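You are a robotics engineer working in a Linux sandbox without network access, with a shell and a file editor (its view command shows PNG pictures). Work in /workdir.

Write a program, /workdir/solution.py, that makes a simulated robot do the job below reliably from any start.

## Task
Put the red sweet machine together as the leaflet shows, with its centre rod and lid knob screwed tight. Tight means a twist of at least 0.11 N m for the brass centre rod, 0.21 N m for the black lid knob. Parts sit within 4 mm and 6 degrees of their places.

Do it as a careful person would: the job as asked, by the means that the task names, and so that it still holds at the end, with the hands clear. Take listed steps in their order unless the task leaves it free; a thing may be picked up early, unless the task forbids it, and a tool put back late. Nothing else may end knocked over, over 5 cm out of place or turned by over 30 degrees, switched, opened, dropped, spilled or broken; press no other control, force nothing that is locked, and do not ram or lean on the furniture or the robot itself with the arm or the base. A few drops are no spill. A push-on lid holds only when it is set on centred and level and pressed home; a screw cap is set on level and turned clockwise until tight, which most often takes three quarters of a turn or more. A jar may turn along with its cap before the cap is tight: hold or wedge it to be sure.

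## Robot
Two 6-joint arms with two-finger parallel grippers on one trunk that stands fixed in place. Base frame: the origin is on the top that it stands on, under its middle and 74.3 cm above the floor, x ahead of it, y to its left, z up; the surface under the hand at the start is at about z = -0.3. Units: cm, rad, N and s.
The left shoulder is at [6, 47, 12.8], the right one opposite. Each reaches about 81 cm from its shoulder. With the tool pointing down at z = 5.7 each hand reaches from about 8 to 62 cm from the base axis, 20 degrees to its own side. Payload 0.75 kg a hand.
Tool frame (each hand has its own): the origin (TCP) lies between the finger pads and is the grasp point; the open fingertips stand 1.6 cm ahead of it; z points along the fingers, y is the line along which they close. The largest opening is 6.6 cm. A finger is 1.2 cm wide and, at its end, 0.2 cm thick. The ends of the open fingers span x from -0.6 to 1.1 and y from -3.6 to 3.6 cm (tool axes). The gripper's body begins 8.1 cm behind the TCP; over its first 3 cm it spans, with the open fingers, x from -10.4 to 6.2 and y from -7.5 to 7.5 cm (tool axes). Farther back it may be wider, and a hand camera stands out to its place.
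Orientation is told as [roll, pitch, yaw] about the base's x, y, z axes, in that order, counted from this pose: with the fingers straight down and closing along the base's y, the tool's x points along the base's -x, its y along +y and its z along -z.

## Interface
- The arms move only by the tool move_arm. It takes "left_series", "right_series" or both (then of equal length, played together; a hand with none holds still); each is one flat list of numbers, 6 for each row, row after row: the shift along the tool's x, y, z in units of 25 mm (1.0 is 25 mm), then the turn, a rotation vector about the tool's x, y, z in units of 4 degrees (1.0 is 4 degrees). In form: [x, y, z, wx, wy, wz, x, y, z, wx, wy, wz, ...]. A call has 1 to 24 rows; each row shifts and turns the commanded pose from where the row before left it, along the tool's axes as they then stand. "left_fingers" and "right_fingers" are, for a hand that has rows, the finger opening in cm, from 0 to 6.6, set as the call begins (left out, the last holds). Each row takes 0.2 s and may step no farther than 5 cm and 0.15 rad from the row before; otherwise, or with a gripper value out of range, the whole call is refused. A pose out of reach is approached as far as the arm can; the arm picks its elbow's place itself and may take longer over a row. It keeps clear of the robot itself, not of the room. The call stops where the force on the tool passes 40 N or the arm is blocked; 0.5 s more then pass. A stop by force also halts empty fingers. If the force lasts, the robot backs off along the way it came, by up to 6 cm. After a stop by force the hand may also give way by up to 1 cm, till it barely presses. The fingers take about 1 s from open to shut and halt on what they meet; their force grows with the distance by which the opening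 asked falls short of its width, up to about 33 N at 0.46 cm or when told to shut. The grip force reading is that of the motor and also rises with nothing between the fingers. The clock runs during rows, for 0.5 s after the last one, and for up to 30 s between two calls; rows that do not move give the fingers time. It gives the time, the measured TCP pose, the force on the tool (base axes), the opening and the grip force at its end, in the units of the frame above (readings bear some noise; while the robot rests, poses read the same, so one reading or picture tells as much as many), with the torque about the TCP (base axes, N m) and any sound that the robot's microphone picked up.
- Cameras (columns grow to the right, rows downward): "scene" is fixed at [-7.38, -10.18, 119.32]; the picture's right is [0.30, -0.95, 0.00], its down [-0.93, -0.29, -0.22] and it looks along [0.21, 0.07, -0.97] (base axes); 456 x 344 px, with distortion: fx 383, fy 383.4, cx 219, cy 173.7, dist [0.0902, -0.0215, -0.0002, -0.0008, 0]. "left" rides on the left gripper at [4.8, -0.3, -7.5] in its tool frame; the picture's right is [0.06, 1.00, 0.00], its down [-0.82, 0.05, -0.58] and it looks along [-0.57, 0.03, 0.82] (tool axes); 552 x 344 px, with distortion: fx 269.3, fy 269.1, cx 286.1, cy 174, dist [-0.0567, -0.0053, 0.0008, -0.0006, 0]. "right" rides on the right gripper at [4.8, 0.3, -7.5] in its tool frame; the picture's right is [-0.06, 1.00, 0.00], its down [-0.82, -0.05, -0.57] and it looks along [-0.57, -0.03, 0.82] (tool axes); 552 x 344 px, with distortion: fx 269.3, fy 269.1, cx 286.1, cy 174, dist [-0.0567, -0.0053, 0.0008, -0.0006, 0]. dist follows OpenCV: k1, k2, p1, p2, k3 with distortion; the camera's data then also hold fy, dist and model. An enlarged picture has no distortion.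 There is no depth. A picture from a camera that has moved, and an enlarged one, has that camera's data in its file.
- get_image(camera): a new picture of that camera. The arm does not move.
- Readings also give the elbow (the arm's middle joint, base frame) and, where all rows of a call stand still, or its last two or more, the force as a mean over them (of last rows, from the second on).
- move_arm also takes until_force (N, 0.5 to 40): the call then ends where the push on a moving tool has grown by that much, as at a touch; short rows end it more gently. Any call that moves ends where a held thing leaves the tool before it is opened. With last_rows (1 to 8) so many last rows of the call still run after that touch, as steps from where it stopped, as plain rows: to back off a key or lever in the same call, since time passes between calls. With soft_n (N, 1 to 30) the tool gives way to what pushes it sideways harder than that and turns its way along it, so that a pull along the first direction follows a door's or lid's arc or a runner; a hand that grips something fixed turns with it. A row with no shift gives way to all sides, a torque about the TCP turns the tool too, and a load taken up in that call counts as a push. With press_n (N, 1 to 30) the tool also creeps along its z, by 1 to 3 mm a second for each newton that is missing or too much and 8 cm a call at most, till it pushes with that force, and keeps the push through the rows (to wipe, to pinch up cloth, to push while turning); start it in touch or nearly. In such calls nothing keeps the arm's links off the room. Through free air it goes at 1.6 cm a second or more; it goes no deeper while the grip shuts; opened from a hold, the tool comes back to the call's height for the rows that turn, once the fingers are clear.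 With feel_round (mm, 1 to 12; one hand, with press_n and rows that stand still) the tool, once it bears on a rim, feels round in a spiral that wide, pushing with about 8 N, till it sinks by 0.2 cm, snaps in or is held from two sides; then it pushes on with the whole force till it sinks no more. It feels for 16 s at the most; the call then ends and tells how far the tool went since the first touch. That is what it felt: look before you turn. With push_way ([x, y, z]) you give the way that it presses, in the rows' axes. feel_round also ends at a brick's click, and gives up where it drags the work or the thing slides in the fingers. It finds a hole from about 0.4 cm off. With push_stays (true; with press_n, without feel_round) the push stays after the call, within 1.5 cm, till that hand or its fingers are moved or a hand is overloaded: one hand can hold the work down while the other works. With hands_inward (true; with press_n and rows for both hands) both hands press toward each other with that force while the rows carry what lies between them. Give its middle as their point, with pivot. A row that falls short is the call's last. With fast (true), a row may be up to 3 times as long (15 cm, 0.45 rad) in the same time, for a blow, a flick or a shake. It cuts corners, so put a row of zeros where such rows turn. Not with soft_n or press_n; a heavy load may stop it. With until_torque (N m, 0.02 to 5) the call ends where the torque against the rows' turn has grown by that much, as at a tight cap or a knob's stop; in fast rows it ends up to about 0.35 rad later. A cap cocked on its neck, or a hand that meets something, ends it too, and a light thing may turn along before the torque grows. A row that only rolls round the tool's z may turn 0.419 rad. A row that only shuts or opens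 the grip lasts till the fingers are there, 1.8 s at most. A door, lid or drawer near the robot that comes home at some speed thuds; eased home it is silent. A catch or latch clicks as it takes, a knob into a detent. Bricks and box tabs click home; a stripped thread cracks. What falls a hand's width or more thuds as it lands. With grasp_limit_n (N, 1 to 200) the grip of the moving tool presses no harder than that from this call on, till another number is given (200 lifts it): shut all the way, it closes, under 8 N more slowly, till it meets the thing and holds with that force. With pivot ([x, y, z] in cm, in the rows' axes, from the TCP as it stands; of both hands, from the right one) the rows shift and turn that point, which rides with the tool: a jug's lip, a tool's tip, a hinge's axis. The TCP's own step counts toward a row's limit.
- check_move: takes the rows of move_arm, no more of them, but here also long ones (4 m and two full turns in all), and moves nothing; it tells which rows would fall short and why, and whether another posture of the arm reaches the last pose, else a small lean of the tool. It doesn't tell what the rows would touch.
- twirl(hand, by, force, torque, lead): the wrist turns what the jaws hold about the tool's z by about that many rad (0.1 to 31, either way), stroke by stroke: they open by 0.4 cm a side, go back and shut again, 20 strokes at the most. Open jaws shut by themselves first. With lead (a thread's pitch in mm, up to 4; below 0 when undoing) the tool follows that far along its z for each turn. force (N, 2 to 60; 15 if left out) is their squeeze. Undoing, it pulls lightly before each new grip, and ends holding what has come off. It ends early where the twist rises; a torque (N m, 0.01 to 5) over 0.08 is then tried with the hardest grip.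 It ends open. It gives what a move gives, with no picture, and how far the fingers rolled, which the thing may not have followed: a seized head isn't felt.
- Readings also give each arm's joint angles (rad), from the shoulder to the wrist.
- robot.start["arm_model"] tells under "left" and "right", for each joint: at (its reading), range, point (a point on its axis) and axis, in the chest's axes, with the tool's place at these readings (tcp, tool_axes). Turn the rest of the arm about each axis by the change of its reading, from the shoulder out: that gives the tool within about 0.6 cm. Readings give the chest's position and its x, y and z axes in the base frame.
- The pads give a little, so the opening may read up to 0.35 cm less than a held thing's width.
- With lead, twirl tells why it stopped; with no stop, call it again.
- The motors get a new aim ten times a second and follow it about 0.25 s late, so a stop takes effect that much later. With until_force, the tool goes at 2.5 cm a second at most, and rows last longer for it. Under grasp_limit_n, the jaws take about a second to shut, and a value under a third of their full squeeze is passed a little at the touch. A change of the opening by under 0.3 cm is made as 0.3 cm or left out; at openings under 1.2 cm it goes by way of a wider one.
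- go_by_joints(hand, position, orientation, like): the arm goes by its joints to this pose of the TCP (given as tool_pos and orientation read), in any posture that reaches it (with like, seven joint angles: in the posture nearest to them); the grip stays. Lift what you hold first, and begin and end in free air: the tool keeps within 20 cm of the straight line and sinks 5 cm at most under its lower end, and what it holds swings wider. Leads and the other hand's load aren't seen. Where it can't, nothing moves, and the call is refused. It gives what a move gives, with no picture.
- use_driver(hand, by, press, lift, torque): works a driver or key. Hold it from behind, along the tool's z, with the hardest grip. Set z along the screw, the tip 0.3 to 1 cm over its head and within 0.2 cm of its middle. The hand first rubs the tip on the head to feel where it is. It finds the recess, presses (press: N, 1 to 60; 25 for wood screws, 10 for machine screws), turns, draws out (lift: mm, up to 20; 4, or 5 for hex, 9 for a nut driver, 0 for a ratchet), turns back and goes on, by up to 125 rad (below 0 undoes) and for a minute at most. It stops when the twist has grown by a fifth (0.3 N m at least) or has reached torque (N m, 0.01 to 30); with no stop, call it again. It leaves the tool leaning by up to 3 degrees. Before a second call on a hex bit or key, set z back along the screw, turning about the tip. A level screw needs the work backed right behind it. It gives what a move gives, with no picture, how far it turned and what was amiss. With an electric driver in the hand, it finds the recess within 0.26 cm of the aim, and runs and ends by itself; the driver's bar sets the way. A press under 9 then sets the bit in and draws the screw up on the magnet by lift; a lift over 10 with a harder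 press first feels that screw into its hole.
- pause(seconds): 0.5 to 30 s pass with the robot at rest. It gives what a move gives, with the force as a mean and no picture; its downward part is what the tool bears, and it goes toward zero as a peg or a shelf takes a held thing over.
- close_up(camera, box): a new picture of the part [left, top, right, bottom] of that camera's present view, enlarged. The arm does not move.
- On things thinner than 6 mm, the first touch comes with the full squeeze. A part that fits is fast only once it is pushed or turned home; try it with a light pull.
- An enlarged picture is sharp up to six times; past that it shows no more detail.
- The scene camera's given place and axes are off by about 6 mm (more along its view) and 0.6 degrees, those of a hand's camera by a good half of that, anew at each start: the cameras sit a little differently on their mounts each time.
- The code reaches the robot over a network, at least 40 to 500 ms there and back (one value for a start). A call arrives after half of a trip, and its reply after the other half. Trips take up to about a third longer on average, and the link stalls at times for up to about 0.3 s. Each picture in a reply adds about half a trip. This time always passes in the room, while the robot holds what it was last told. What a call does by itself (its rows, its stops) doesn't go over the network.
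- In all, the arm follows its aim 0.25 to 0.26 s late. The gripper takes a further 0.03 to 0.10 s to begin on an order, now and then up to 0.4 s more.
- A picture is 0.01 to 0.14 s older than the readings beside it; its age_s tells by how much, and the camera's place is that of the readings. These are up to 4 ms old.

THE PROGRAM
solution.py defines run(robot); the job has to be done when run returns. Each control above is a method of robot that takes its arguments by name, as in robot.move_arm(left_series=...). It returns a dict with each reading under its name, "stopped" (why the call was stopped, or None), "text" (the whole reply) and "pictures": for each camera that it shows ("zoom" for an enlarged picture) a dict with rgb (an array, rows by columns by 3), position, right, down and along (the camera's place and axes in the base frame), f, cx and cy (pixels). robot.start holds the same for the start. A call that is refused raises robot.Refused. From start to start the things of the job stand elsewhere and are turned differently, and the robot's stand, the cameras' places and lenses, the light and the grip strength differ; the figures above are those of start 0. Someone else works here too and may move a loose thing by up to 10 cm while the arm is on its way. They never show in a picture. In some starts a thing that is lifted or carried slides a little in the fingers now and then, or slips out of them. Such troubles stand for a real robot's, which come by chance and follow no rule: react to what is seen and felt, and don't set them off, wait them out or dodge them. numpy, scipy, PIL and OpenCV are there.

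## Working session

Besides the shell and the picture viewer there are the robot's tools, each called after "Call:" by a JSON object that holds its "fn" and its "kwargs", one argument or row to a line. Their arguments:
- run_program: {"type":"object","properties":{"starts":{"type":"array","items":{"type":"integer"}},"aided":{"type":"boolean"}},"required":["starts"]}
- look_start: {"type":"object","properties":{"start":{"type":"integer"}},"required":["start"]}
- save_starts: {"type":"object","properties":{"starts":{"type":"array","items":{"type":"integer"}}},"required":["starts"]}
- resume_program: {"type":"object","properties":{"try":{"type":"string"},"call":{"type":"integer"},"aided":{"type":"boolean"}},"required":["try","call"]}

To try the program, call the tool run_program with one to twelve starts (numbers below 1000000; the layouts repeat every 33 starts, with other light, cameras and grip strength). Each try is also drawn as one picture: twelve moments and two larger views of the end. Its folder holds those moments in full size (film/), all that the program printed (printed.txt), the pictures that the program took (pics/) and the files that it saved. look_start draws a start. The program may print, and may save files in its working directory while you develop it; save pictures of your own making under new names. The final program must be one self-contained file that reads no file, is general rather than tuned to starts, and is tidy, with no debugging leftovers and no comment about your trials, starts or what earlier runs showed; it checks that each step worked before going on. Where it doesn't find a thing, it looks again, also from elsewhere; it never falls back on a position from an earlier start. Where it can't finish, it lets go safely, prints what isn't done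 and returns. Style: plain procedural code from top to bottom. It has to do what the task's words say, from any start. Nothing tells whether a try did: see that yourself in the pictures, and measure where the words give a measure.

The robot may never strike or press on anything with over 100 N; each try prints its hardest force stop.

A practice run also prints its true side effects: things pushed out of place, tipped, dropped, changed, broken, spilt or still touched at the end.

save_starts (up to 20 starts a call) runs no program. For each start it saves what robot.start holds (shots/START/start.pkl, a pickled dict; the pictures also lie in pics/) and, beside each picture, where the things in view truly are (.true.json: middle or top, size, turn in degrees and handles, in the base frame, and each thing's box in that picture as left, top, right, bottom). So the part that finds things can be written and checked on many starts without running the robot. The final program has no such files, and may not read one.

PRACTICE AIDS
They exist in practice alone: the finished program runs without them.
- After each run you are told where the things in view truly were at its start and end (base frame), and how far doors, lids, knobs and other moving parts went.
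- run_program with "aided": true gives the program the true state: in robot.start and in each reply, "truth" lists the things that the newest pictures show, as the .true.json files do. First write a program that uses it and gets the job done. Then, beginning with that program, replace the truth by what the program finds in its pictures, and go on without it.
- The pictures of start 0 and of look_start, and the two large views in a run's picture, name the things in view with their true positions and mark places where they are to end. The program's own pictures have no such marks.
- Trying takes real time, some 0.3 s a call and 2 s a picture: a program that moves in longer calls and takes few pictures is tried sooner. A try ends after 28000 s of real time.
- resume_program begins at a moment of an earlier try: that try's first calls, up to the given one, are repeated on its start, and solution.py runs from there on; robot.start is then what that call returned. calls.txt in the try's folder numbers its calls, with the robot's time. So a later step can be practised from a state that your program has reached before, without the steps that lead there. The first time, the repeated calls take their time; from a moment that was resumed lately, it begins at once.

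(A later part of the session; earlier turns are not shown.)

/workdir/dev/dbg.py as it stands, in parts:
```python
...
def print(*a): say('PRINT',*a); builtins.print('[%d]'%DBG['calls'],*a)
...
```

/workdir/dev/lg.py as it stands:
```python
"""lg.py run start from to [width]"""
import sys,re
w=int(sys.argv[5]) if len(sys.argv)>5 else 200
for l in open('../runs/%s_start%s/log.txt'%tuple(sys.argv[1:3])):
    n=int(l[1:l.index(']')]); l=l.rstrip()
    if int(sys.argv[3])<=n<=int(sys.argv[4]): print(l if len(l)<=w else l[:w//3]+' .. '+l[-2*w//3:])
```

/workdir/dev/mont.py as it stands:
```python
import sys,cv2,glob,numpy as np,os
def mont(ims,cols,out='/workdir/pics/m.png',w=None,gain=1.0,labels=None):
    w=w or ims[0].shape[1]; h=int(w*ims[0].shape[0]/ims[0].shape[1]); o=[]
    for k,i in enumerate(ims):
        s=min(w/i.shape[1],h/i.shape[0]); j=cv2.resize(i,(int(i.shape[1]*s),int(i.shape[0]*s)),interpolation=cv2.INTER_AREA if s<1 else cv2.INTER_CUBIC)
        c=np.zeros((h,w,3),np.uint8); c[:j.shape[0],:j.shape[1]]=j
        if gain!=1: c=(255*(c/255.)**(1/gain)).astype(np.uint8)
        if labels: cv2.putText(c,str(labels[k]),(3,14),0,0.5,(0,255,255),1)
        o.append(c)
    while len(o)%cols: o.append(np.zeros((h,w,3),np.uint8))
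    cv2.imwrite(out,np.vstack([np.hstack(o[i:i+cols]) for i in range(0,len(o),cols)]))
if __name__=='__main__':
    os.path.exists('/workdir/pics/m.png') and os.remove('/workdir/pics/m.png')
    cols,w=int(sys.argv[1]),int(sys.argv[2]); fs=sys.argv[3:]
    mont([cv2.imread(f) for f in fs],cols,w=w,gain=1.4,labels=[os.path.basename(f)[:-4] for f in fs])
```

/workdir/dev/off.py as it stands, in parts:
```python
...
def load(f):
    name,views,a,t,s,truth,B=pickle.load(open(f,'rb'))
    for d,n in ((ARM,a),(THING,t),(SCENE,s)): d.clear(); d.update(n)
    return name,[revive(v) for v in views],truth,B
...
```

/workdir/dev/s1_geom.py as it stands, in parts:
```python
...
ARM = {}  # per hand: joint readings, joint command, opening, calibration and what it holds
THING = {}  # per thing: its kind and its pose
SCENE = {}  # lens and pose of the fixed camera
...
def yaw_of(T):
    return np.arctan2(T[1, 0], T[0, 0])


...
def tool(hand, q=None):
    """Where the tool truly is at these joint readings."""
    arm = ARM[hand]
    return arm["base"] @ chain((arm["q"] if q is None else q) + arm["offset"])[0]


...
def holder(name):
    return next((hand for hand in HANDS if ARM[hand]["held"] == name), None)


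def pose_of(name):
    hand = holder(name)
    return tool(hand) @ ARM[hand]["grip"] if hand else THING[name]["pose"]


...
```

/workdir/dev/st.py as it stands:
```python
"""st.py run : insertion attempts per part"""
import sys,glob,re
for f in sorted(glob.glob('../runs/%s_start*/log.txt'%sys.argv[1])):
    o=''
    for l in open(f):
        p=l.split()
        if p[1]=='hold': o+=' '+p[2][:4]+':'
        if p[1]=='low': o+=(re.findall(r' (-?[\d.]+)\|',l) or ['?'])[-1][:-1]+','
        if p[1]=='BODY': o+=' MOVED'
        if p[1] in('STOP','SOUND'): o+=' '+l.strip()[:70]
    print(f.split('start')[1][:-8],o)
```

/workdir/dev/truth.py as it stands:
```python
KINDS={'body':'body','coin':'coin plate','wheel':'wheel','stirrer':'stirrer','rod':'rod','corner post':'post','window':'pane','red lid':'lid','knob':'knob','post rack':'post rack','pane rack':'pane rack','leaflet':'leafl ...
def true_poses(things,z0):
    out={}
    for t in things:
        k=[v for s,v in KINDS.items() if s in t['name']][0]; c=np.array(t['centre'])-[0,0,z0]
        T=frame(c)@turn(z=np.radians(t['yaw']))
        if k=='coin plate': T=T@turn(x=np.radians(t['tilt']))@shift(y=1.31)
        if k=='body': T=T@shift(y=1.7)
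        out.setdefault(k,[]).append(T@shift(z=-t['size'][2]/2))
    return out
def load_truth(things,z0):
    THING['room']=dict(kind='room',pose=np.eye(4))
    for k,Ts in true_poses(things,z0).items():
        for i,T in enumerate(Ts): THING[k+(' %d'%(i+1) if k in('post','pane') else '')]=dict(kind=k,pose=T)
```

```bash
cd /workdir/dev; python3 st.py 036; for s in 96; do python3 lg.py 036 $s 1050 1800 330 | grep -v stroke | grep -v width; done
```

```text
82 0.0, coin:1.7, whee:0.1, stir:0.0, rod: rod:0.0, post:0.0, post: post:0.1, post:-0.0, post:0.0, pane:0.0, pane:0.0, pane:0.3, pane:0.6,0.7,0.7, pane:0.9,0.9,1.4, pane: pane:0.0, lid:0.7,0.7,2.7, lid: lid:0.1, knob:0.0,
85 -0.0, coin:1.8, whee:0.0, stir:0.0, rod:-0.0, post:1.8,0.0, post:0.0, post:0.0, post:0.0, pane:0.0, pane:0.0, pane:0.0, pane:0.0, lid:0.0, knob:-0.0,
86  coin:1.9, whee:0.0, stir:0.0, rod:-0.0, post:0.0, post:0.0, post:0.0, post:0.0, pane:0.0, pane:-0.0, pane:0.1, pane:0.2, lid: lid:0.0, knob:-0.0,
87  coin:1.8, whee:0.0, stir:0.0, rod: rod:-0.0, post:-0.0, post:-0.0, post:0.0, post:0.0, pane:0.0, pane: pane:0.0, pane:0.0, pane:0.1, lid:0.4,0.8,0.8, lid: lid: lid: lid:0.0, knob:-0.0,
89  coin: coin:1.6, whee:0.0, stir:0.0, rod:-0.0, post:0.0, post:-0.0, post:0.0, post:0.0, pane:-0.0, pane:0.0, pane: pane:0.0, pane:0.0, lid:0.3, MOVED knob:-0.1, MOVED MOVED
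90  coin:1.8, whee:0.0, stir:0.0, rod:-0.0, post:0.0, post:0.0, post:0.0, post:0.0, pane:0.0, pane:0.1, pane:0.2, pane:0.0, lid:0.0,
91  coin:1.7, whee:0.0, stir:0.0, rod:-0.1, post:0.0, post:0.0, post:0.0, post:-0.0, pane:0.0, pane:0.1, pane:0.1, pane:0.1, lid:0.8,0.8,0.8, lid:0.9,0.9,0.8, lid: lid:0.0, knob:-0.0,
92  coin:1.8, whee:-0.0, stir:0.0, rod:0.0, post:0.0, post:0.0, post:0.0, post:-0.0, pane:-0.0, pane:-0.0, pane:0.0, pane:0.0, lid:0.0, knob:0.0,
93  coin:1.7, whee:-0.0, stir:0.0, rod:-0.0, post:0.0, post:0.0, post:0.0, post:0.0, pane:-0.0, pane:0.0, pane:0.0, pane:0.0,
94 -0.0, coin:1.8, whee:0.0, stir:0.0, rod:-0.0, post:0.0, post:0.0, post:0.0, post:0.0, pane:0.0, pane:0.0, pane:0.1, pane:0.0, lid:0.0, knob:1.6,-0.0,
95 0.0, coin:1.8, whee:0.0, stir:0.0, rod:-0.0, post:-0.0, post:0.0, post:0.0, post:0.0, pane:-0.0, pane:0.1, pane:0.0, pane:0.1, lid:0.0, knob:0.0,
96  coin:1.7, whee:4.8,4.8,0.0, stir:0.0, rod:-0.0, post:0.0, post:0.0, post:0.0, post:0.0, pane:-0.0, pane:0.0, pane:0.0, pane:0.0, lid: lid:0.8,0.8,0.8, lid:0.8,0.8,0.7, lid:0.8,0.8,2.7, lid:0.8,0.8,0.8, lid:0.9,0.9,0.8, lid:0.7,0.7,0.8, lid:0.4, knob:0.0, MOVED MOVED
[1058] hold pane 4 bo:0.88/95 bo:0.85/94 bo:0.85/44 pa:0.69/341 pa:0.69/341 (-0.00 0.00 0.02|0.1 -0.1 0.0) TRUE [ 5.3  -0.1  28.35] yaw 90 tilt 0  err [0.01 0.07 0.12]
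[1059]   settled (0.02 0.07 -0.01|-0.2 0.1 0.1) from 0.08
[1094]   low (-5 10 11.83|10)(-2 7 11.63|10)(3 0 11.37|10)(2 3 11.18|10)(2 -2 11.04|8)(2 0 10.80|9)(0 0 10.65| .. 5 9 4.62|6)(5 2 4.04|5)(5 0 3.52|5)(9 5 2.83|3)(6 4 2.18|4)(9 8 1.65|3)(11 4 1.05|3)(5 -2 0.64|2)(2 0 0.46|3)(1 -2 0.21|2)(0 6 0.05|4)(-4 3 0.05|7)(-4 1 0.06|7)(-7 0 0.07|8)(-12 -3 0.06|8)(-13 -6 0.05|11)(-18 -4 0.03|11)
[1105] inspect pane 4 bo:0.73/89 bo:0.78/87 pa:0.89/207 (0.14 -0.20 -0.05|1.6 -0.3 -0.2) TRUE [ 5.2  -0.   15.95] yaw 90 tilt 0  err [ 0.   -0.02 -0.  ]
[1105]   off goal (-0.01 0.02 -0.00|0.2 0.4 -0.4)
[1105] CHECKPOINT pane t=0 real=3681
[1105] PICK lid right tilt 16 [0.   0.   2.16]
[1107] look lid li:0.88/140 li:0.87/139 li:0.87/139 li:0.87/139 li:0.88/140 li:0.88/140 li:0.87/139 (-0.02 0.03 0.01|-0.0 -0.1 -0.1) TRUE [41.7  -4.6   1.35] yaw -163 tilt 0  err [0.04 0.28 0.09]
[1111] look lid li:0.90/257 li:0.95/118 li:0.95/118 li:0.96/119 li:0.96/119 li:0.95/118 li:0.96/119 (0.02 -0.01 0.01|-0.1 0.0 -0.0) TRUE [41.7  -4.6   1.35] yaw -163 tilt 0  err [0.04 0.3  0.1 ]
[1115]   settled (-0.04 0.03 0.09|-0.2 -0.2 0.0) from 0.12
[1127] hold lid bo:0.86/89 bo:0.88/107 bo:0.00/0 li:0.38/112 li:0.36/106 (0.01 0.01 0.00|0.0 0.0 -0.0) TRUE [-0.1   0.1  27.15] yaw 82 tilt 1  err [ 0.23 -0.07  0.14]
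[1127] PRINT Trying again: the lid can't be made out in the fingers
[1140] hold lid bo:0.93/107 bo:0.78/97 bo:0.00/0 li:0.41/125 li:0.49/142 (-0.20 0.14 -0.01|0.1 0.7 -0.5) TRUE [-0.1  -0.   27.15] yaw 83 tilt 1  err [-0.04  0.04  0.07]
[1141]   settled (0.00 -0.09 0.15|0.0 0.4 -0.2) from 0.15
[1156]   low (5 8 4.53|7)(3 -6 4.19|8)(0 -3 4.06|7)(4 -5 3.79|7)(0 -2 3.68|6)(-1 -2 3.48|8)(-1 -3 3.25|7)(7 -8 3.06|7)(2 -5 3.01|7)(8 -7 2.67|6)(10 -10 2.04|6)(13 -10 1.55|5)(12 -10 1.00|6)(8 -10 0.91|8)(8 -7 0.86|9)
[1158]   settled (0.07 -0.04 -0.07|-0.0 0.0 0.0) from 0.10
[1174]   low (0 5 4.48|8)(3 1 4.18|7)(0 4 3.98|7)(4 0 3.72|8)(3 2 3.54|7)(4 4 3.33|6)(4 0 3.12|7)(7 -1 2.92|7)(8 0 2.33|7)(11 -3 1.84|4)(11 -1 1.43|4)(13 -4 0.99|6)(12 -3 0.85|8)(10 -3 0.86|4)(9 -2 0.85|10)(8 -1 0.86|12)
[1176]   settled (0.09 -0.06 -0.06|-0.0 -0.0 0.0) from 0.12
[1190]   low (0 6 4.44|8)(0 10 4.11|7)(4 2 4.12|8)(0 7 3.89|7)(-3 10 3.69|8)(4 6 3.52|8)(6 4 3.35|7)(5 4 3.13|6)(7 5 2.94|7)(9 2 2.32|7)(14 1 1.73|4)(10 2 1.17|5)(12 1 1.06|5)(12 0 0.86|10)
[1191] PRINT Trying again: the lid doesn't go into its seat
[1203] hold lid bo:0.87/93 bo:0.87/107 bo:0.00/0 li:0.41/122 li:0.39/118 (0.05 0.05 -0.04|-0.0 0.3 -0.3) TRUE [-0.1   0.1  27.05] yaw 82 tilt 1  err [0.07 0.04 0.05]
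[1204]   settled (-0.01 0.01 0.11|0.1 0.2 0.0) from 0.10
[1220]   low (4 -5 4.32|8)(2 -2 4.11|8)(-2 0 3.94|6)(3 -1 3.71|6)(2 -3 3.48|8)(8 -4 3.40|4)(8 -5 3.14|7)(8 -7 2.97|6)(13 -5 2.34|6)(18 -2 1.74|6)(15 -4 1.17|5)(15 -1 0.91|6)(13 -4 0.86|8)(14 -4 0.83|8)(14 -4 0.82|10)(16 -1 0.81|10)
[1222]   settled (0.06 -0.04 -0.30|0.0 0.1 -0.0) from 0.27
[1237]   low (4 3 4.53|9)(1 4 4.24|5)(-9 0 4.04|8)(-4 -3 4.04|8)(3 -7 3.85|8)(3 -6 3.63|7)(0 -4 3.39|7)(5 -7 3.34|5)(7 -9 3.02|7)(8 -10 2.82|6)(9 -9 2.28|6)(15 -9 1.69|0)(13 -6 1.10|5)(16 -7 0.95|7)(14 -7 0.80|9)
[1239]   settled (0.05 0.07 0.09|0.1 0.4 -0.1) from 0.11
[1255]   low (-3 -6 4.38|9)(-2 0 4.19|8)(3 -2 3.99|8)(1 0 3.76|8)(0 0 3.59|8)(0 0 3.37|7)(6 -4 3.22|7)(8 -5 3.01|8)(4 -2 2.83|8)(12 -5 2.22|2)(18 -9 1.56|5)(17 -9 0.98|6)(16 -11 0.86|8)(18 -13 0.84|7)(18 -12 0.82|1)(18 -13 0.79|9)
[1257] PRINT Trying again: the lid doesn't go into its seat
[1270] hold lid bo:0.81/80 bo:0.86/114 bo:0.00/0 li:0.49/118 li:0.49/118 (-0.04 -0.11 0.01|-0.1 -0.6 -0.1) TRUE [-0.1   0.1  27.25] yaw 83 tilt 1  err [ 0.01 -0.1   0.03]
[1271]   settled (0.01 0.04 0.14|-0.0 0.1 -0.3) from 0.14
[1291]   low (6 -7 4.49|7)(-3 -4 4.37|8)(1 -7 4.12|5)(1 -7 4.12|5)(6 5 4.10|1)(0 9 3.98|5)(0 9 3.98|6)(9 5 3.89|7)(7 4 3.70|7)(6 7 3.41|7)(8 7 3.22|7)(6 6 3.03|6)(8 4 2.79|6)(13 -1 2.35|5)(15 -2 1.70|5)(17 -1 1.05|6)(15 -4 0.85|7)(14 -5 0.84|7)(14 -4 0.84|8)(13 -4 0.83|8)
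[1293]   settled (0.11 -0.07 0.10|-0.0 0.1 -0.1) from 0.13
[1307]   low (10 0 4.55|-0)(1 -5 4.34|4)(0 -5 4.15|8)(-3 0 3.92|7)(-2 0 3.70|8)(-2 -2 3.55|8)(-1 -3 3.34|7)(0 -5 3.16|7)(3 -5 2.90|6)(7 -4 2.41|6)(8 -9 1.78|6)(8 -9 1.10|5)(10 -9 0.92|4)(12 -10 0.82|9)
[1308]   settled (0.19 0.01 0.07|-0.0 0.3 0.1) from 0.14
[1319]   low (7 -3 4.44|5)(0 0 4.45|7)(-5 3 4.10|7)(5 -2 3.88|8)(4 0 3.71|8)(2 0 3.46|7)(4 0 3.22|7)(5 -1 3.02|6)(8 -4 2.85|7)(8 -2 2.79|8)(7 -2 2.79|9)
[1321] PRINT Trying again: the lid doesn't go into its seat
[1333] hold lid bo:0.86/103 bo:0.78/72 bo:0.00/0 li:0.50/128 li:0.50/128 (0.03 -0.03 0.00|-0.1 -1.5 -0.4) TRUE [-0.2   0.   27.25] yaw 82 tilt 1  err [ 0.06 -0.06  0.11]
[1334]   settled (0.01 0.14 0.03|0.0 0.5 -0.1) from 0.13
[1351]   low (2 -4 4.58|8)(-2 -1 4.39|7)(4 3 4.16|7)(4 6 3.95|7)(2 5 3.80|7)(2 5 3.62|7)(7 2 3.42|7)(9 0 3.15|7)(8 2 2.93|6)(12 1 2.36|6)(13 0 1.72|5)(13 -1 1.19|4)(13 0 0.92|5)(11 1 0.87|8)(10 3 0.86|9)(11 4 0.87|10)(9 3 0.86|10)
[1353]   settled (-0.01 0.04 -0.07|-0.2 -0.1 -0.0) from 0.07
[1373]   low (-6 -3 4.64|8)(1 -7 4.39|8)(0 -6 4.22|7)(5 -4 4.01|-2)(7 0 4.02|4)(7 0 4.02|4)(7 0 4.02|-4)(7 0 4.02|-4)(7 0 4.02|-4)(0 2 4.14|-10)(0 2 4.14|-1)(-8 7 3.81|6)(-10 11 3.45|6)(-12 13 3.18|6)(-9 11 2.83|4)(-7 8 2.79|8)(-8 7 2.08|5)(-3 4 1.23|5)(-8 4 1.04|7)(-6 10 0.86|10)
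[1375]   settled (0.02 -0.02 -0.07|-0.1 -0.1 0.3) from 0.06
[1394]   low (1 -1 4.52|7)(0 1 4.31|7)(-1 -14 4.11|4)(-1 -14 4.11|-2)(-1 -14 4.11|-3)(0 -11 4.11|-1)(3 -7 4.29|-9)(1 0 4.30|3)(-4 10 4.21|6)(-1 9 3.78|6)(-1 8 3.52|6)(-4 9 3.45|6)(-1 8 3.18|6)(-7 12 2.99|6)(-4 9 2.33|6)(3 2 1.79|2)(5 4 1.15|4)(0 6 0.95|6)(5 8 0.88|8)
[1396] PRINT Trying again: the lid doesn't go into its seat
[1409] hold lid bo:0.94/111 bo:0.88/97 bo:0.00/0 li:0.51/148 li:0.51/143 (-0.09 -0.03 0.06|0.1 -0.1 -0.2) TRUE [-0.2   0.1  27.45] yaw 82 tilt 2  err [-0.07 -0.07  0.13]
[1410]   settled (-0.02 0.14 -0.10|-0.0 -0.1 -0.0) from 0.13
[1427]   low (-1 -4 4.73|8)(2 -7 4.55|6)(0 -6 4.40|2)(-5 7 4.19|6)(2 1 4.13|6)(3 1 3.96|7)(5 1 3.69|6)(4 1 3.51|7)(7 0 3.33|6)(13 -1 3.16|6)(6 1 3.00|6)(6 0 2.88|5)(6 -6 2.18|5)(4 -10 1.52|6)(4 -9 1.05|5)(4 -8 0.94|7)(1 -4 0.93|9)
[1429]   settled (0.02 0.09 -0.06|-0.2 -0.2 -0.3) from 0.10
[1444]   low (-2 -9 4.56|6)(2 0 4.36|7)(1 0 4.19|7)(0 0 3.96|7)(0 0 3.76|6)(0 -1 3.61|7)(3 0 3.40|6)(7 0 3.19|6)(2 1 3.01|7)(1 -1 2.81|5)(1 -1 2.14|2)(2 2 1.56|5)(5 -3 1.06|4)(7 0 0.94|7)(4 2 0.92|9)
[1446]   settled (-0.04 0.03 -0.33|0.0 -0.2 -0.2) from 0.32
[1460]   low (0 -4 4.63|6)(-3 -1 4.43|8)(2 -5 4.22|7)(3 -6 4.05|6)(-3 -2 4.04|7)(-1 0 3.62|7)(-2 2 3.53|6)(-2 1 3.30|6)(0 0 2.99|1)(0 0 2.36|5)(1 0 1.90|4)(3 1 1.20|4)(1 3 1.04|5)(5 1 0.89|8)
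[1461] PRINT Trying again: the lid doesn't go into its seat
[1473] hold lid bo:0.68/71 bo:0.67/71 bo:0.67/72 bo:0.83/98 bo:0.00/0 li:0.50/109 li:0.37/85 (0.09 0.08 -0.08|-0.6 -0.3 -1.2) TRUE [-0.2   0.1  27.15] yaw 82 tilt 3  err [ 0.01 -0.07  0.01]
[1478]   settled (-0.00 -0.05 0.34|-0.1 0.1 0.0) from 0.36
[1494]   low (0 4 4.27|2)(-2 7 4.10|7)(2 1 4.14|7)(3 1 3.86|7)(4 2 3.68|6)(4 3 3.45|7)(7 2 3.24|6)(8 0 3.06|6)(7 0 2.95|4)(10 0 2.38|6)(17 -5 1.67|5)(17 -3 1.03|5)(16 -5 0.83|6)(16 -4 0.81|6)(15 -3 0.79|7)(15 0 0.79|9)
[1498]   settled (0.11 -0.05 -0.00|0.1 0.1 0.1) from 0.48
[1516]   low (1 5 4.77|7)(-3 7 4.43|6)(-10 -2 3.99|7)(-10 -2 3.99|7)(-2 -4 4.05|7)(-2 -6 3.78|6)(-2 -5 3.61|6)(-1 -5 3.41|8)(0 -6 3.20|6)(3 -9 3.03|6)(4 -10 2.84|5)(5 -9 2.22|6)(9 -11 1.60|5)(8 -13 1.03|5)(8 -12 0.81|5)(8 -9 0.78|7)(8 -9 0.78|7)(6 -8 0.78|9)
[1518]   settled (-0.01 0.14 -0.24|-0.1 -0.3 0.1) from 0.23
[1536]   low (-6 -9 4.69|7)(-6 -3 4.36|7)(-2 6 3.94|4)(-1 6 3.77|8)(0 6 3.60|6)(0 7 3.40|7)(3 2 3.16|7)(7 1 2.96|7)(13 -2 2.38|5)(9 1 1.73|4)(12 0 1.14|5)(12 -4 0.86|6)(11 -4 0.84|6)(10 -5 0.83|6)(9 -4 0.83|8)(9 -2 0.80|8)(8 -1 0.80|8)(8 0 0.81|11)
[1538] PRINT Trying again: the lid doesn't go into its seat
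[1550] hold lid bo:0.85/107 bo:0.78/81 bo:0.00/0 li:0.56/188 li:0.56/188 (-0.03 -0.01 0.01|1.5 -0.2 -1.3) TRUE [-0.1   0.1  27.05] yaw 82 tilt 3  err [0.02 0.01 0.05]
[1551]   settled (0.05 -0.05 0.26|0.1 0.3 -0.2) from 0.27
[1573]   low (6 2 4.48|7)(2 3 4.29|8)(2 6 4.06|7)(2 4 3.89|7)(3 6 3.69|7)(3 6 3.52|6)(5 4 3.31|6)(9 2 3.09|6)(14 1 2.91|6)(8 2 2.30|5)(10 4 1.65|5)(12 0 1.10|6)(12 -2 0.98|6)(9 -1 0.53|6)(7 -1 0.49|6)(9 -2 0.40|8)(7 -2 0.41|8)(7 -2 0.40|10)(6 -2 0.40|10)(6 -1 0.41|11)(5 -2 0.40|12)(4 -2 0.41|13)
[1592] inspect lid bo:0.73/38 bo:0.73/38 bo:0.77/68 li:0.29/85 bo:0.86/69 bo:0.69/75 bo:0.72/78 bo:0.71/77 li:0.80/254 (0.00 0.00 0.00|0.0 0.0 0.0) TRUE [ 0.1   0.   22.45] yaw 87 tilt 4  err [-0.01 -0.05  0.06]
[1592]   off goal (0.03 0.01 0.41|0.2 3.6 -3.1)
[1592] PRINT Trying again: the lid isn't in its place
[1609] SURVEY [32. -1.  0.] 3
[1609] guess lid 0.23@0.1
[1614]   confirm lid True li:0.98/158 li:0.98/158 li:0.98/158 li:0.93/161 li:0.92/159 li:0.93/161 li:0.92/160 li:0.93/161 li:0.93/161 off 0.03
[1627] inspect lid bo:0.83/70 bo:0.85/56 li:0.89/270 bo:0.73/69 bo:0.92/44 li:0.53/172 (0.00 0.00 0.00|0.0 0.0 0.0) TRUE [ 0.1   0.   22.45] yaw 87 tilt 4  err [-0.03  0.01  0.05]
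[1627]   off goal (0.01 -0.02 0.41|0.3 2.8 -0.4)
[1627] PRINT Trying again: the lid isn't in its place
[1644] SURVEY [32. -1.  0.] 3
[1644] guess lid 0.23@0.0
[1648]   confirm lid True li:0.98/148 li:0.98/148 li:0.97/147 li:0.83/128 li:0.83/129 li:0.83/129 li:0.83/128 li:0.83/128 li:0.83/128 off 0.03
[1660] inspect lid bo:0.86/63 bo:0.72/64 li:0.25/77 bo:0.92/87 bo:0.76/78 li:0.61/196 (-0.01 0.02 -0.02|-0.3 0.2 0.2) TRUE [ 0.1   0.   22.45] yaw 87 tilt 4  err [-0.03 -0.01  0.01]
[1660]   off goal (-0.02 -0.01 0.36|-0.2 3.5 -2.8)
[1660] CHECKPOINT lid t=0 real=5358
[1660] PICK knob right tilt 16 [0.   0.   1.01]
[1662] look knob kn:0.60/27 kn:0.69/31 kn:0.67/30 kn:0.67/30 kn:0.69/31 kn:0.71/32 kn:0.67/30 (0.04 0.01 0.00|0.0 0.0 -0.0) TRUE [ -9.2  -14.8    0.85] yaw 104 tilt 0  err [ 0.04 -0.14 -0.02]
[1666] look knob kn:0.72/64 kn:0.84/37 kn:0.86/38 kn:0.82/36 kn:0.77/34 kn:0.80/35 kn:0.82/36 (-0.06 -0.04 -0.00|0.0 0.0 -0.0) TRUE [ -9.2  -14.8    0.85] yaw 104 tilt 0  err [ 0.11 -0.12 -0.02]
[1670]   settled (0.04 -0.09 0.04|0.4 0.1 -0.2) from 0.10
[1684] hold knob li:0.95/140 li:0.94/160 li:0.88/57 kn:0.76/59 kn:0.61/49 (-0.04 -0.07 0.05|-1.4 -0.2 -0.0) TRUE [ 0.    0.   27.15] yaw 178 tilt 0  err [ 0.01 -0.02 -0.01]
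[1685]   settled (0.01 0.02 -0.13|0.2 0.1 -0.1) from 0.13
[1703]   low (0 0 1.56|9)(-1 6 1.15|8)(7 -2 0.91|9)(5 8 0.74|8)(5 8 0.74|3)(5 8 0.74|0)(5 7 0.75|-6)(4 3 0.99|-7)(4 -2 1.00|5)(-2 -8 0.67|6)(-2 -9 0.14|8)(-4 -8 -0.00|8)(-3 -7 -0.02|9)(-4 -6 -0.01|10)(-3 -3 -0.01|10)(-4 -3 0.01|11)(-4 -2 0.00|10)(-4 -4 0.01|12)
[1714] inspect knob li:0.92/132 li:0.95/124 kn:0.74/64 (0.07 0.02 -0.13|1.4 -1.3 -0.0) TRUE [ 0.    0.   24.85] yaw 179 tilt 0  err [ 0.01 -0.03 -0.05]
[1714]   off goal (0.04 0.02 -0.10|-0.2 -1.0 0.0)
[1714] CHECKPOINT knob t=0 real=5501
[1714] SCREW knob right 16 20
[1716] look knob kn:0.69/31 kn:0.73/33 kn:0.78/35 kn:0.76/34 kn:0.73/33 kn:0.73/33 kn:0.71/32 (0.02 -0.01 0.05|0.0 -0.0 0.1) TRUE [ 0.    0.   24.85] yaw 179 tilt 0  err [-0.01 -0.05  0.  ]
[1719] look knob kn:0.81/70 kn:0.90/38 kn:0.90/38 kn:0.88/37 kn:0.88/37 kn:0.86/36 kn:0.83/35 (-0.07 0.03 0.08|-0.0 0.1 -0.3) TRUE [ 0.    0.   24.85] yaw 179 tilt 0  err [ 0.06 -0.01  0.08]
```

```bash
cd /workdir/dev; cat > a.py <<'E'
import glob,re
for kind in ('lid','wheel','stirrer'):
  print(kind)
  for f in sorted(glob.glob('../runs/03[456]_start*/log.txt')):
    o=''
    for l in open(f):
        p=l.split()
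        if p[1] in('hold','inspect') and p[2]==kind:
            m=re.search(r'yaw (-?\d+) tilt (\d+)',l)
            sh=re.findall(kind[:2]+r':([\d.]+)/',l)
            if m:
                n={'lid':90,'wheel':120,'stirrer':90}[kind]
                o+=' %s:%d/t%s(%s)'%(p[1][0],(int(m[1])+n/2)%n-n/2,m[2],sh[-1] if sh else '')
        if p[1]=='PICK' and p[2]==kind: o+=' PICK'+p[3][0]+p[5]
    print(f[8:-8],o)
E
python3 a.py
```

```text
lid
034_start39 
034_start41  PICKr35 h:0/t0(0.83) i:0/t0(0.89)
034_start45  PICKr-45 h:2/t0(0.81) i:0/t0(0.89)
034_start47 
034_start48  PICKr45 h:1/t1(0.89) i:0/t0(0.78)
034_start51  PICKr8 h:0/t0(0.86) i:0/t0(0.88)
034_start55  PICKr8 h:0/t1(0.97) i:0/t0(0.89)
035_start66 
035_start67  PICKr55 h:0/t0(0.92) i:0/t0(0.91)
035_start68 
035_start69  PICKr0 h:0/t1(0.86) i:-1/t0(0.84)
035_start70  PICKr35 h:0/t0(0.85) i:0/t0(0.84)
035_start71  PICKr8 PICKr8 h:0/t1(0.80) i:0/t0(0.83)
035_start75  PICKr16 h:0/t0(0.94) i:0/t0(0.81)
035_start76 
035_start77  PICKr25 h:0/t0(0.90) i:-1/t0(0.82)
035_start79  PICKr-25 h:-1/t1(0.80) i:0/t0(0.81)
035_start80  PICKr-35 h:0/t0(0.96) i:0/t0(0.74)
035_start83  PICKr25 h:0/t0(0.90) i:0/t0(0.79)
036_start82  PICKr45 h:7/t1(0.42) h:7/t1(0.59) h:1/t1(0.84) i:0/t0(0.84)
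036_start85  PICKr35 PICKr35 h:0/t1(0.89) i:0/t0(0.86)
036_start86  PICKr16 PICKr16 h:-6/t0(0.82) h:-1/t0(0.97) i:0/t0(0.89)
036_start87  PICKr-25 h:-7/t1(0.56) h:-7/t3(0.75) h:-3/t5(0.94) h:-1/t4(0.94) h:-1/t4(0.81) i:0/t0(0.87)
036_start89  PICKr16 h:8/t0(0.55) i:4/t4(0.41) i:4/t4(0.53)
036_start90  PICKr0 h:0/t0(0.96) i:0/t0(0.89)
036_start91  PICKr16 h:-7/t1(0.45) h:-7/t2(0.51) h:-7/t2(0.83) h:-1/t0(0.89) i:0/t0(0.90)
036_start92  PICKr-25 h:0/t1(0.90) i:-1/t0(0.85)
036_start93  PICKr25 PICKr25 PICKr25 PICKr25 PICKr25 PICKr25 PICKr25 PICKr25 PICKr25 PICKr25
036_start94  PICKr25 h:0/t1(0.93) i:0/t0(0.87)
036_start95  PICKr-35 h:0/t1(0.94) i:0/t0(0.78)
036_start96  PICKr16 h:-8/t1(0.36) h:-7/t1(0.49) h:-8/t1(0.39) h:-7/t1(0.49) h:-8/t1(0.50) h:-8/t2(0.51) h:-8/t3(0.37) h:-8/t3(0.56) i:-3/t4(0.80) i:-3/t4(0.53) i:-3/t4(0.61)
wheel
034_start39  PICKl0 h:0/t1(0.78) h:-5/t0(0.78) i:-1/t0(0.73)
034_start41  PICKl0 h:2/t1(0.84) i:1/t0(0.74)
034_start45  PICKl0 h:1/t0(0.85) i:2/t0(0.76)
034_start47  PICKl0 h:-6/t1() h:-6/t1(0.75) h:-2/t2(0.82) i:-1/t0(0.82)
034_start48  PICKl0 h:3/t0(0.82) i:1/t0(0.79)
034_start51  PICKl0 h:-7/t2(0.65) i:-3/t0(0.76)
034_start55  PICKl0 h:5/t0(0.82) i:1/t0(0.82)
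035_start66  PICKr0 h:5/t0(0.85) i:1/t0(0.75)
035_start67  PICKl0 h:-4/t0(0.82) i:-2/t0(0.79)
035_start68  PICKl0 h:0/t0(0.87) i:0/t0(0.83)
035_start69  PICKr0 h:0/t0(0.82) i:2/t0(0.73)
035_start70  PICKl0 h:1/t0(0.65) i:4/t0(0.76)
035_start71  PICKr8 h:5/t0(0.87) i:2/t0(0.74)
035_start75  PICKl0 h:4/t0(0.87) i:1/t0(0.77)
035_start76  PICKl0 h:0/t1(0.87) i:0/t0(0.78)
035_start77  PICKl8 h:4/t1(0.69) i:2/t0(0.77)
035_start79  PICKl0 h:0/t0(0.85) i:0/t0(0.81)
035_start80  PICKl0 PICKl0 h:6/t0(0.76) i:3/t0(0.76)
035_start83  PICKl0 PICKl0 h:6/t0(0.76) i:3/t0(0.83)
036_start82  PICKl0 h:1/t0(0.62) i:2/t0(0.73)
036_start85  PICKl0 h:-2/t0(0.83) i:-2/t0(0.78)
036_start86  PICKl0 h:0/t0(0.83) i:0/t0(0.80)
036_start87  PICKl0 h:1/t0(0.80) i:3/t0(0.82)
036_start89  PICKl0 h:-7/t0(0.68) i:-4/t0(0.71)
036_start90  PICKl0 PICKl0 h:4/t0(0.73) i:1/t0(0.80)
036_start91  PICKl0 h:-7/t0(0.73) i:-3/t0(0.86)
036_start92  PICKl0 h:-2/t0(0.80) i:-1/t0(0.78)
036_start93  PICKl0 h:4/t0(0.79) i:1/t0(0.81)
036_start94  PICKl0 h:-3/t0(0.77) i:-1/t0(0.76)
036_start95  PICKl0 h:0/t0(0.78) i:1/t0(0.63)
036_start96  PICKl8 h:2/t0(0.83) i:1/t0(0.78)
stirrer
034_start39  PICKl8 h:-1/t0(0.74) i:0/t0(0.96)
034_start41  PICKl8 h:3/t1() h:3/t1() h:3/t1() h:4/t1(0.78) i:1/t0(0.86)
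034_start45  PICKl8 h:7/t0(0.71) i:7/t0(0.64)
034_start47  PICKl8 h:-1/t0(0.71) i:-1/t0(0.95)
034_start48  PICKl0 h:-5/t3(0.71) i:-5/t0(0.93)
034_start51  PICKr8 h:-1/t0(0.88) i:0/t0(0.91)
034_start55  PICKl0 h:1/t1(0.85) i:1/t0(0.92)
035_start66  PICKl8 h:0/t1(0.81) i:0/t0(0.82)
035_start67  PICKl0 h:0/t0(0.87) i:-1/t0(0.96)
035_start68  PICKl0 h:-1/t0(0.83) i:0/t0(0.94)
035_start69  PICKr35 h:0/t1(0.81) i:-1/t0(0.76)
035_start70  PICKl0 h:1/t0(0.78) i:1/t0(0.89)
035_start71  PICKl0 h:0/t0(0.81) i:0/t0(0.91)
035_start75  PICKl0 h:0/t0(0.93) i:0/t0(0.92)
035_start76  PICKl0 h:0/t0(0.86) i:0/t0(0.90)
035_start77  PICKl0 h:0/t0(0.76) i:0/t0(0.97)
035_start79  PICKl16 h:0/t0(0.93) i:0/t0(0.90)
035_start80  PICKl0 h:0/t1(0.89) i:-1/t0(0.96)
035_start83  PICKl8 h:0/t0(0.92) i:-1/t0(0.78)
036_start82  PICKl0 h:0/t0(0.86) i:-5/t0(0.91)
036_start85  PICKl0 h:0/t0(0.88) i:0/t0(0.89)
036_start86  PICKl8 h:0/t0(0.86) i:0/t0(0.96)
036_start87  PICKl0 h:-1/t0(0.89) i:0/t0(0.95)
036_start89  PICKl0 h:1/t0(0.88) i:0/t0(0.82)
036_start90  PICKr-16 h:0/t1(0.91) i:-2/t0(0.86)
036_start91  PICKl0 h:0/t0(0.85) i:0/t0(0.95)
036_start92  PICKl-8 h:1/t0(0.88) i:1/t0(0.83)
036_start93  PICKl0 h:0/t1(0.85) i:0/t0(0.95)
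036_start94  PICKr8 h:0/t0(0.88) i:0/t0(0.86)
036_start95  PICKl0 h:0/t0(0.79) i:0/t0(0.96)
036_start96  PICKl8 h:0/t0(0.88) i:-1/t0(0.85)
```

```bash
cd /workdir/dev; cat > a.py <<'E'
exec(open('off.py').read())
out={}
for f in sorted(glob.glob('../runs/03[456]*/d*_held.pkl')):
    name,views,a,t,s,truth,B=pickle.load(open(f,'rb'))
    if name not in('lid','wheel','stirrer'): continue
    for d,n in ((ARM,a),(THING,t),(SCENE,s)): d.clear(); d.update(n)
    h=holder(name); key=[s for s,v in KINDS.items() if v==name][0]
    tr=[t for t in truth if key in t['name']]
    if not tr: continue
    y=tr[0]['yaw']-np.degrees(yaw_of(B))+np.degrees(yaw_of(pose_of('body')))
    T=tool(h); ty=np.degrees(np.arctan2(T[1,1],T[0,1]))
    g=ARM[h]['grasp']['pose']; gy=np.degrees(np.arctan2(g[1,1],g[0,1]))
    n={'lid':90,'wheel':120,'stirrer':90}[name]
    e=(y-np.degrees(yaw_of(pose_of(name)))+n/2)%n-n/2
    out.setdefault(name,[]).append((round((ty-y)%180),round(gy%180),round(e)))
for k,v in out.items(): print(k,' '.join('%d/%d/%d'%x for x in sorted(set(v))))
E
python3 a.py
```

```text
wheel 24/90/6 25/90/5 26/90/4 28/90/2 29/90/1 30/90/0 42/105/3 45/105/0 66/120/-6 67/120/-7 67/125/-2 69/135/6 74/135/1 90/90/0 95/90/-5 109/105/-4 135/15/0 135/135/0 152/30/-2 152/90/-2 153/90/-3 157/90/-7 161/45/4
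stirrer 38/135/7 44/135/1 45/45/0 45/135/0 46/45/-1 46/135/-1 60/60/0 71/165/4 134/45/1 134/135/1 135/45/0 135/135/0 136/45/-1 136/135/-1 140/135/-5
lid 0/90/0 1/90/-1 60/150/0 67/150/-7 67/150/-6 67/150/-5 68/157/-1 90/90/0 112/105/-7 112/105/-5 113/110/-3 113/112/-1 113/114/1 113/120/5 113/120/7 135/135/0 156/150/-6 157/60/-7 157/60/-6 157/156/-1 158/60/-8 158/60/-7 158/60/-5 158/75/7 178/90/2 179/90/1 180/90/0
```

```bash
cd /workdir; ls runs/036_start82 | grep -v '^o[0-9]\|^d[0-9]\|^state' ; ls runs/036_start82/film | head -30; ls runs | tail -15; du -sh runs; df -h /workdir | tail -1; cat dev/s6_find.py
```

```text
calls.txt
film
film.png
log.txt
motion.txt
pics
printed.txt
solution.py
00_0s.png
01_58s.png
02_149s.png
03_267s.png
04_438s.png
05_837s.png
06_1037s.png
07_1418s.png
08_1744s.png
09_2145s.png
10_2926s.png
11_3111s.png
035_start79
035_start80
035_start83
036_start82
036_start85
036_start86
036_start87
036_start89
036_start90
036_start91
036_start92
036_start93
036_start94
036_start95
036_start96
4.8G	runs
/dev/vda        252G  6.7G   75G   9% /
# ---------------------------------------------------------------- finding things on the table

TABLE = (np.array([26, -4, 0]), 32, 56)  # an area: its middle and half sizes
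RACKS = {"post": [shift(x, y, 0.6) for x in (-3.5, 3.5) for y in (-7.2, -0.5, 0.5, 7.2)],  # seats, for either turn of the rack
         "pane": [shift(0, y, 0.6) for y in (-7.7, -2.7, 2.7, 7.7)]}
LARGEST_FIRST = ("leaflet", "post rack", "post", "pane rack", "pane", "lid", "wheel", "rod", "coin plate", "stirrer", "knob")


def survey(robot, area, count):
    """Pictures from high above, count from each free hand, that show an area from several sides."""
    spots = lattice(*area[1:], 0, 3) + area[0] + (0, 0, 1)
    views, need = [], np.ones(len(spots))

    def shown(view):
        way = view["pose"][:3, 3] - spots
        return in_sight(view, spots) * np.clip((70 - np.linalg.norm(way, axis=1)) / 30, 0, 1) * (unit(way)[:, 2] > 0.5)

    def gain(option):
        _, view, share = option
        own_side = np.clip(0.6 + spots[:, 1] / SHOULDER[view["camera"]][1, 3], 0.2, 1)
        return share @ (need * own_side) * min([1] + [apart(view["pose"], old["pose"])[0] / 15 for old in views])

    for hand in [hand for hand in HANDS if not ARM[hand]["held"]]:
        park(robot, OTHER[hand])
        postures = [q for spot in DICE.choice(spots, 80) for q, way in viewpoints(hand, spot, (32, 48), 50)
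                    if unit(way)[2] > 0.6 and clearance(hand, q) > 4]
        options = [(q, view, shown(view)) for q in postures for view in [sight(hand, q)]]
        for _ in range(count if options else 0):
            travel(robot, hand, max(options, key=gain)[0])
            views.append(photograph(robot, hand, spots, 5))
            need *= 1 - 0.55 * shown(views[-1])
    return views


def red_heaps(views):
    """The two spots of the table over which the views show the most red, in a bulk like the body's."""
    spots = lattice(*TABLE[1:], 0, 1.5) + TABLE[0]
    bulk = np.array([(4.5 * np.cos(angle), 4.5 * np.sin(angle), z) for angle in circle(5) for z in (2, 6, 10)])
    points = (spots[:, None] + bulk).reshape(-1, 3)
    seen, red = np.zeros((2, len(points)))
    for view in views:
        shown = in_sight(view, points)
        columns, rows = project(view, points[shown]).astype(int).T
        colours = view["tone"][rows, columns]
        red[shown] += np.clip((colours[:, 0] / colours[:, 1:].max(1) - 1.2) / 0.15, 0, 1)
        seen += shown
    score = red.reshape(len(spots), -1).sum(1) / (seen.reshape(len(spots), -1).sum(1) + 8)
    first = spots[score > 0.9 * score.max() - 1e-9]
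    first = first[np.linalg.norm(first - spots[score.argmax()], axis=1) < 6].mean(0)
    return first, spots[np.argmax(score * (np.linalg.norm(spots - first, axis=1) > 15))]


def busy_blocks(views, area, fringe):
    """The middles of the 5 cm squares of an area that lie within fringe of where nearly all views show edges of no known thing."""
    spots = lattice(*area[1:], 0, 1) + area[0] + (0, 0, 0.8)
    seen, busy = np.zeros((2, len(spots)))
    for view in views:
        shown = in_sight(view, spots)
        columns, rows = project(view, spots[shown]).astype(int).T
        rough = np.linalg.norm(cv2.morphologyEx(view["tone"], cv2.MORPH_GRADIENT, np.ones((3, 3))), axis=2)
        plain = np.uint8(rough < max(11, 3 * np.median(np.r_[0, rough[rows, columns]])))
        busy[shown] += cv2.distanceTransform(plain, cv2.DIST_L2, 3)[rows, columns] < 0.9 * pixels_per_cm(view, spots[shown])
        seen += shown
    busy = np.uint8((busy > 0.7 * seen) & (free_space(spots, ("clutter",)) > 0.7))
    cores = cv2.erode(busy.reshape(2 * area[2] + 1, -1), np.ones((3, 3)), borderValue=0)
    return 5 * np.unique(np.round(spots[cv2.dilate(cores, np.ones((2 * fringe + 1,) * 2)).ravel() > 0] / 5), axis=0)


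def radius_of(kind, T):
    """How far a shape at pose T reaches out sideways from its middle."""
    return np.linalg.norm((apply(T, SKIN[kind]) - apply(T, middle_of(kind)))[:, :2], axis=1).max()


def stances(kind, rest, pitch):
    """A resting pose, centred on the origin and turned in steps that shift its rim by pitch."""
    step = pitch / radius_of(kind, rest)
    alike = 1 if rest[2, 2] < 0.99 else SEAT[kind][2] if kind in SEAT else 2
    yaws = np.arange(-0.6, 0.6, step) - np.pi / 2 if kind == "leaflet" else np.arange(0, 2 * np.pi / alike, step)
    return [turn(z=yaw) @ frame(apply(rest, middle_of(kind)) * (-1, -1, 0)) @ rest for yaw in yaws]


def table_guesses(name, views, area, rests):
    """(score, pose) of the best match in each part of the area that may hold the thing."""
    kind, found = kind_of(name), []
    pitch, fringe = (1.0, 3) if BOUNDS[kind][1] > 8 else (0.5, 0)
    poses = [T for rest in rests for T in stances(kind, rest, 1.8 * pitch)]
    for block in lattice(10, 30, 0, 5) + (62, 0, 0) if kind == "leaflet" else busy_blocks(views, area, fringe):
        spots = lattice(3, 3, 0, pitch) + block + (0, 0, 1.1)
        spots = spots[free_space(spots, ("clutter",)) > 1]
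        if len(spots):
            clearest = sorted(views, key=lambda view: -in_sight(view, spots).sum() * pixels_per_cm(view, block))[:5]
            found.append(match(name, [frame(block) @ T for T in poses], (spots - block) * (1, 1, 0), clearest, 1.3 * pitch))
    return found


def seat_guesses(name, views, seats):
    """(score, pose) for each of the seats that no like part is known to fill."""
    filled = [pose_of(other) for other, thing in THING.items() if thing["kind"] == kind_of(name) and thing["pose"] is not None]
    return [(match(name, [T], lattice(0.8, 0.8, 0, 0.4), views, 0.7)[0], T) for T in seats
            if all(apart(T, other)[0] > 2 for other in filled)]


def likeliest(kind, found, count):
    """The best of these (score, pose) that lie apart from each other."""
    kept = []
    for score, T in sorted(found, key=lambda guess: -guess[0]):
        if all(np.linalg.norm(apply(T, middle_of(kind)) - apply(other, middle_of(kind))) > 0.9 + 2 * (kind not in RACKS) for _, other in kept):
            kept.append((score, T))
    return kept[:count]


def guesses(name, views, area):
    """Yields (score, pose) for where a thing may be: where it last was or below that, in its rack, and on the table."""
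    def filling(T):
        scores = [score for score, _ in seat_guesses(content + " 1", views, [T @ seat for seat in RACKS[content]])]
        return sum(sorted(scores)[-4:]) / 4

    kind, last = kind_of(name), THING[name].get("last")
    rack, content = THING.get(kind + " rack", {}).get("pose"), kind.removesuffix(" rack")
    if last is not None:
        goals = [pose_of("body") @ nearest_goal(kind, place, last) for place in places(kind)] if kind in SEAT else []
        yield from seat_guesses(name, views, [last] + [T for T in goals if np.hypot(*(T - last)[:2, 3]) < 2])
    if rack is not None:
        yield from likeliest(kind, seat_guesses(name, views, [rack @ seat for seat in RACKS[kind]]), 3)
    if last is not None or kind not in RACKS:
        found = table_guesses(name, views, area, RESTING[kind][:1] if last is None else RESTING[kind])
        if content != kind:
            found = [(score + filling(T), T) for score, T in likeliest(kind, found, 10)]
        yield from likeliest(kind, found, 3)


def confirm(robot, name, T):
    """Look closely, from two sides, whether a thing is near the pose T. If so, note where it is."""
    kind = kind_of(name)
    points, middle = apply(T, SKIN[kind]), frame(apply(T, middle_of(kind)))
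    hand, views = free_hand(middle[:3, 3]), []
    park(robot, OTHER[hand])
    for _ in range(2):
        go_and_see(robot, hand, points, (22, 36 + BOUNDS[kind][1]), from_new_side(views, points, 0.8))
        views.append(photograph(robot, hand, points, 2))
    swung = [middle @ turn(z=rim / radius_of(kind, T)) @ inv(middle) @ T for rim in np.linspace(-2.1, 2.1, 15) * (1, 0.2)[kind in RACKS]]
    T = fit_resting(name, swung, views)["pose"]
    fits = [fit_one_view(name, T, view) for view in views]
    if min(fit["share"] for fit in fits) > 0.45 and sum(fit["share"] for fit in fits) > 1.1:
        THING[name].update(pose=T, lost=False)
    return not THING[name]["lost"]


def find_machine(robot):
    mark, views = landmark()[0], []
    for slack in (2, 12, 12, 16, 16):
        hand = free_hand(pose_of("body")[:3, 3] + DICE.uniform(-20, 20, 3))
        park(robot, OTHER[hand])
        go_and_see(robot, hand, deck_points(), (24 + slack / 2, 45), from_new_side(views, deck_points(), 0.8), (mark,))
        views.append(sight(hand))
        if machine_view(robot, hand, mark, slack):
            THING["body"]["lost"] = False
            return
    raise Trouble("the machine can't be found")


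def lost_things():
    """Forget where the lost things were, and name them. A rack and its parts are lost together."""
    for kind in RACKS:
        loose = [thing for thing in THING.values() if thing["kind"] in (kind, kind + " rack") and not thing.get("fitted")]
        if any(thing.get("lost") for thing in loose):
            for thing in loose:
                thing["lost"] = True
    lost = [name for name, thing in THING.items() if thing.get("lost")]
    for name in lost:
        if THING[name]["pose"] is not None:
            THING[name].update(last=pose_of(name), pose=None)
    return lost


def find_lost_things(robot, views=None):
    """Search for lost things: in these views or where they last were, and then all over the table."""
    if THING["body"].get("lost") and SIGHTINGS:
        find_machine(robot)
    area = next(((np.round(points_of(name).mean(0) * (1, 1, 0)), 20, 20) for name, thing in THING.items()
                 if thing.get("lost") and thing["pose"] is not None), TABLE)
    THING["clutter"]["pose"] = np.eye(4)
    for _ in range(3):
        lost = lost_things()
        if lost:
            views = views or survey(robot, area, 7 if area is TABLE else 3)
            lost = [name for name in lost if not any(confirm(robot, name, T) for _, T in guesses(name, views, area))]
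            views, area = None, TABLE
    THING["clutter"]["pose"] = None
    if lost:
        raise Trouble(f"the {lost[0]} can't be found")


def find_body(robot):
    """Find the body by its colour, and calibrate one arm on it. Returns that arm."""
    views = [make_view(camera, picture) for camera, picture in robot.start["pictures"].items()]
    for count in (0, 3, 3):
        for hand in HANDS:
            park(robot, hand)
        views += [photograph(robot, "scene")] + (survey(robot, TABLE, count) if count else [])
        for spot in red_heaps(views):
            THING["body"]["pose"] = frame(spot)
            if calibrate(robot, free_hand(spot)):
                return free_hand(spot)
            THING["body"]["pose"] = None
            SIGHTINGS.clear()
    raise Trouble("the body can't be found")


def find_front(views):
    """The deck looks alike from four sides; the base plate, the rails and the tray tell which is the front."""
    turns = [pose_of("body") @ turn(z=angle) for angle in circle(4)]
    THING["body"]["kind"] = "front"
    scores = [match("body", [T], lattice(0.2, 0.2, 0, 0.2), views, 0.6)[0] for T in turns]
    THING["body"].update(kind="body", pose=turns[np.argmax(scores)])


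def calibrate_arms(robot):
    SIGHTINGS.clear()
    THING.update({"room": dict(kind="room", pose=np.eye(4)), "body": dict(kind="body", pose=None),
                  "clutter": dict(kind="clutter", pose=np.eye(4)), "tall clutter": dict(kind="clutter", pose=shift(58, 0, 13))})
    if not calibrate(robot, OTHER[find_body(robot)]):
        raise Trouble("one of the cameras can't make out the body")
    return True


def find_parts(robot):
    views = survey(robot, TABLE, 7)
    find_front(views)
    for kind in LARGEST_FIRST:
        for name in [f"{kind} {number}" for number in (1, 2, 3, 4)] if kind in RACKS else [kind]:
            THING.setdefault(name, dict(kind=kind, pose=None, lost=True))
    find_lost_things(robot, views)
    del THING["tall clutter"]
    return True
```

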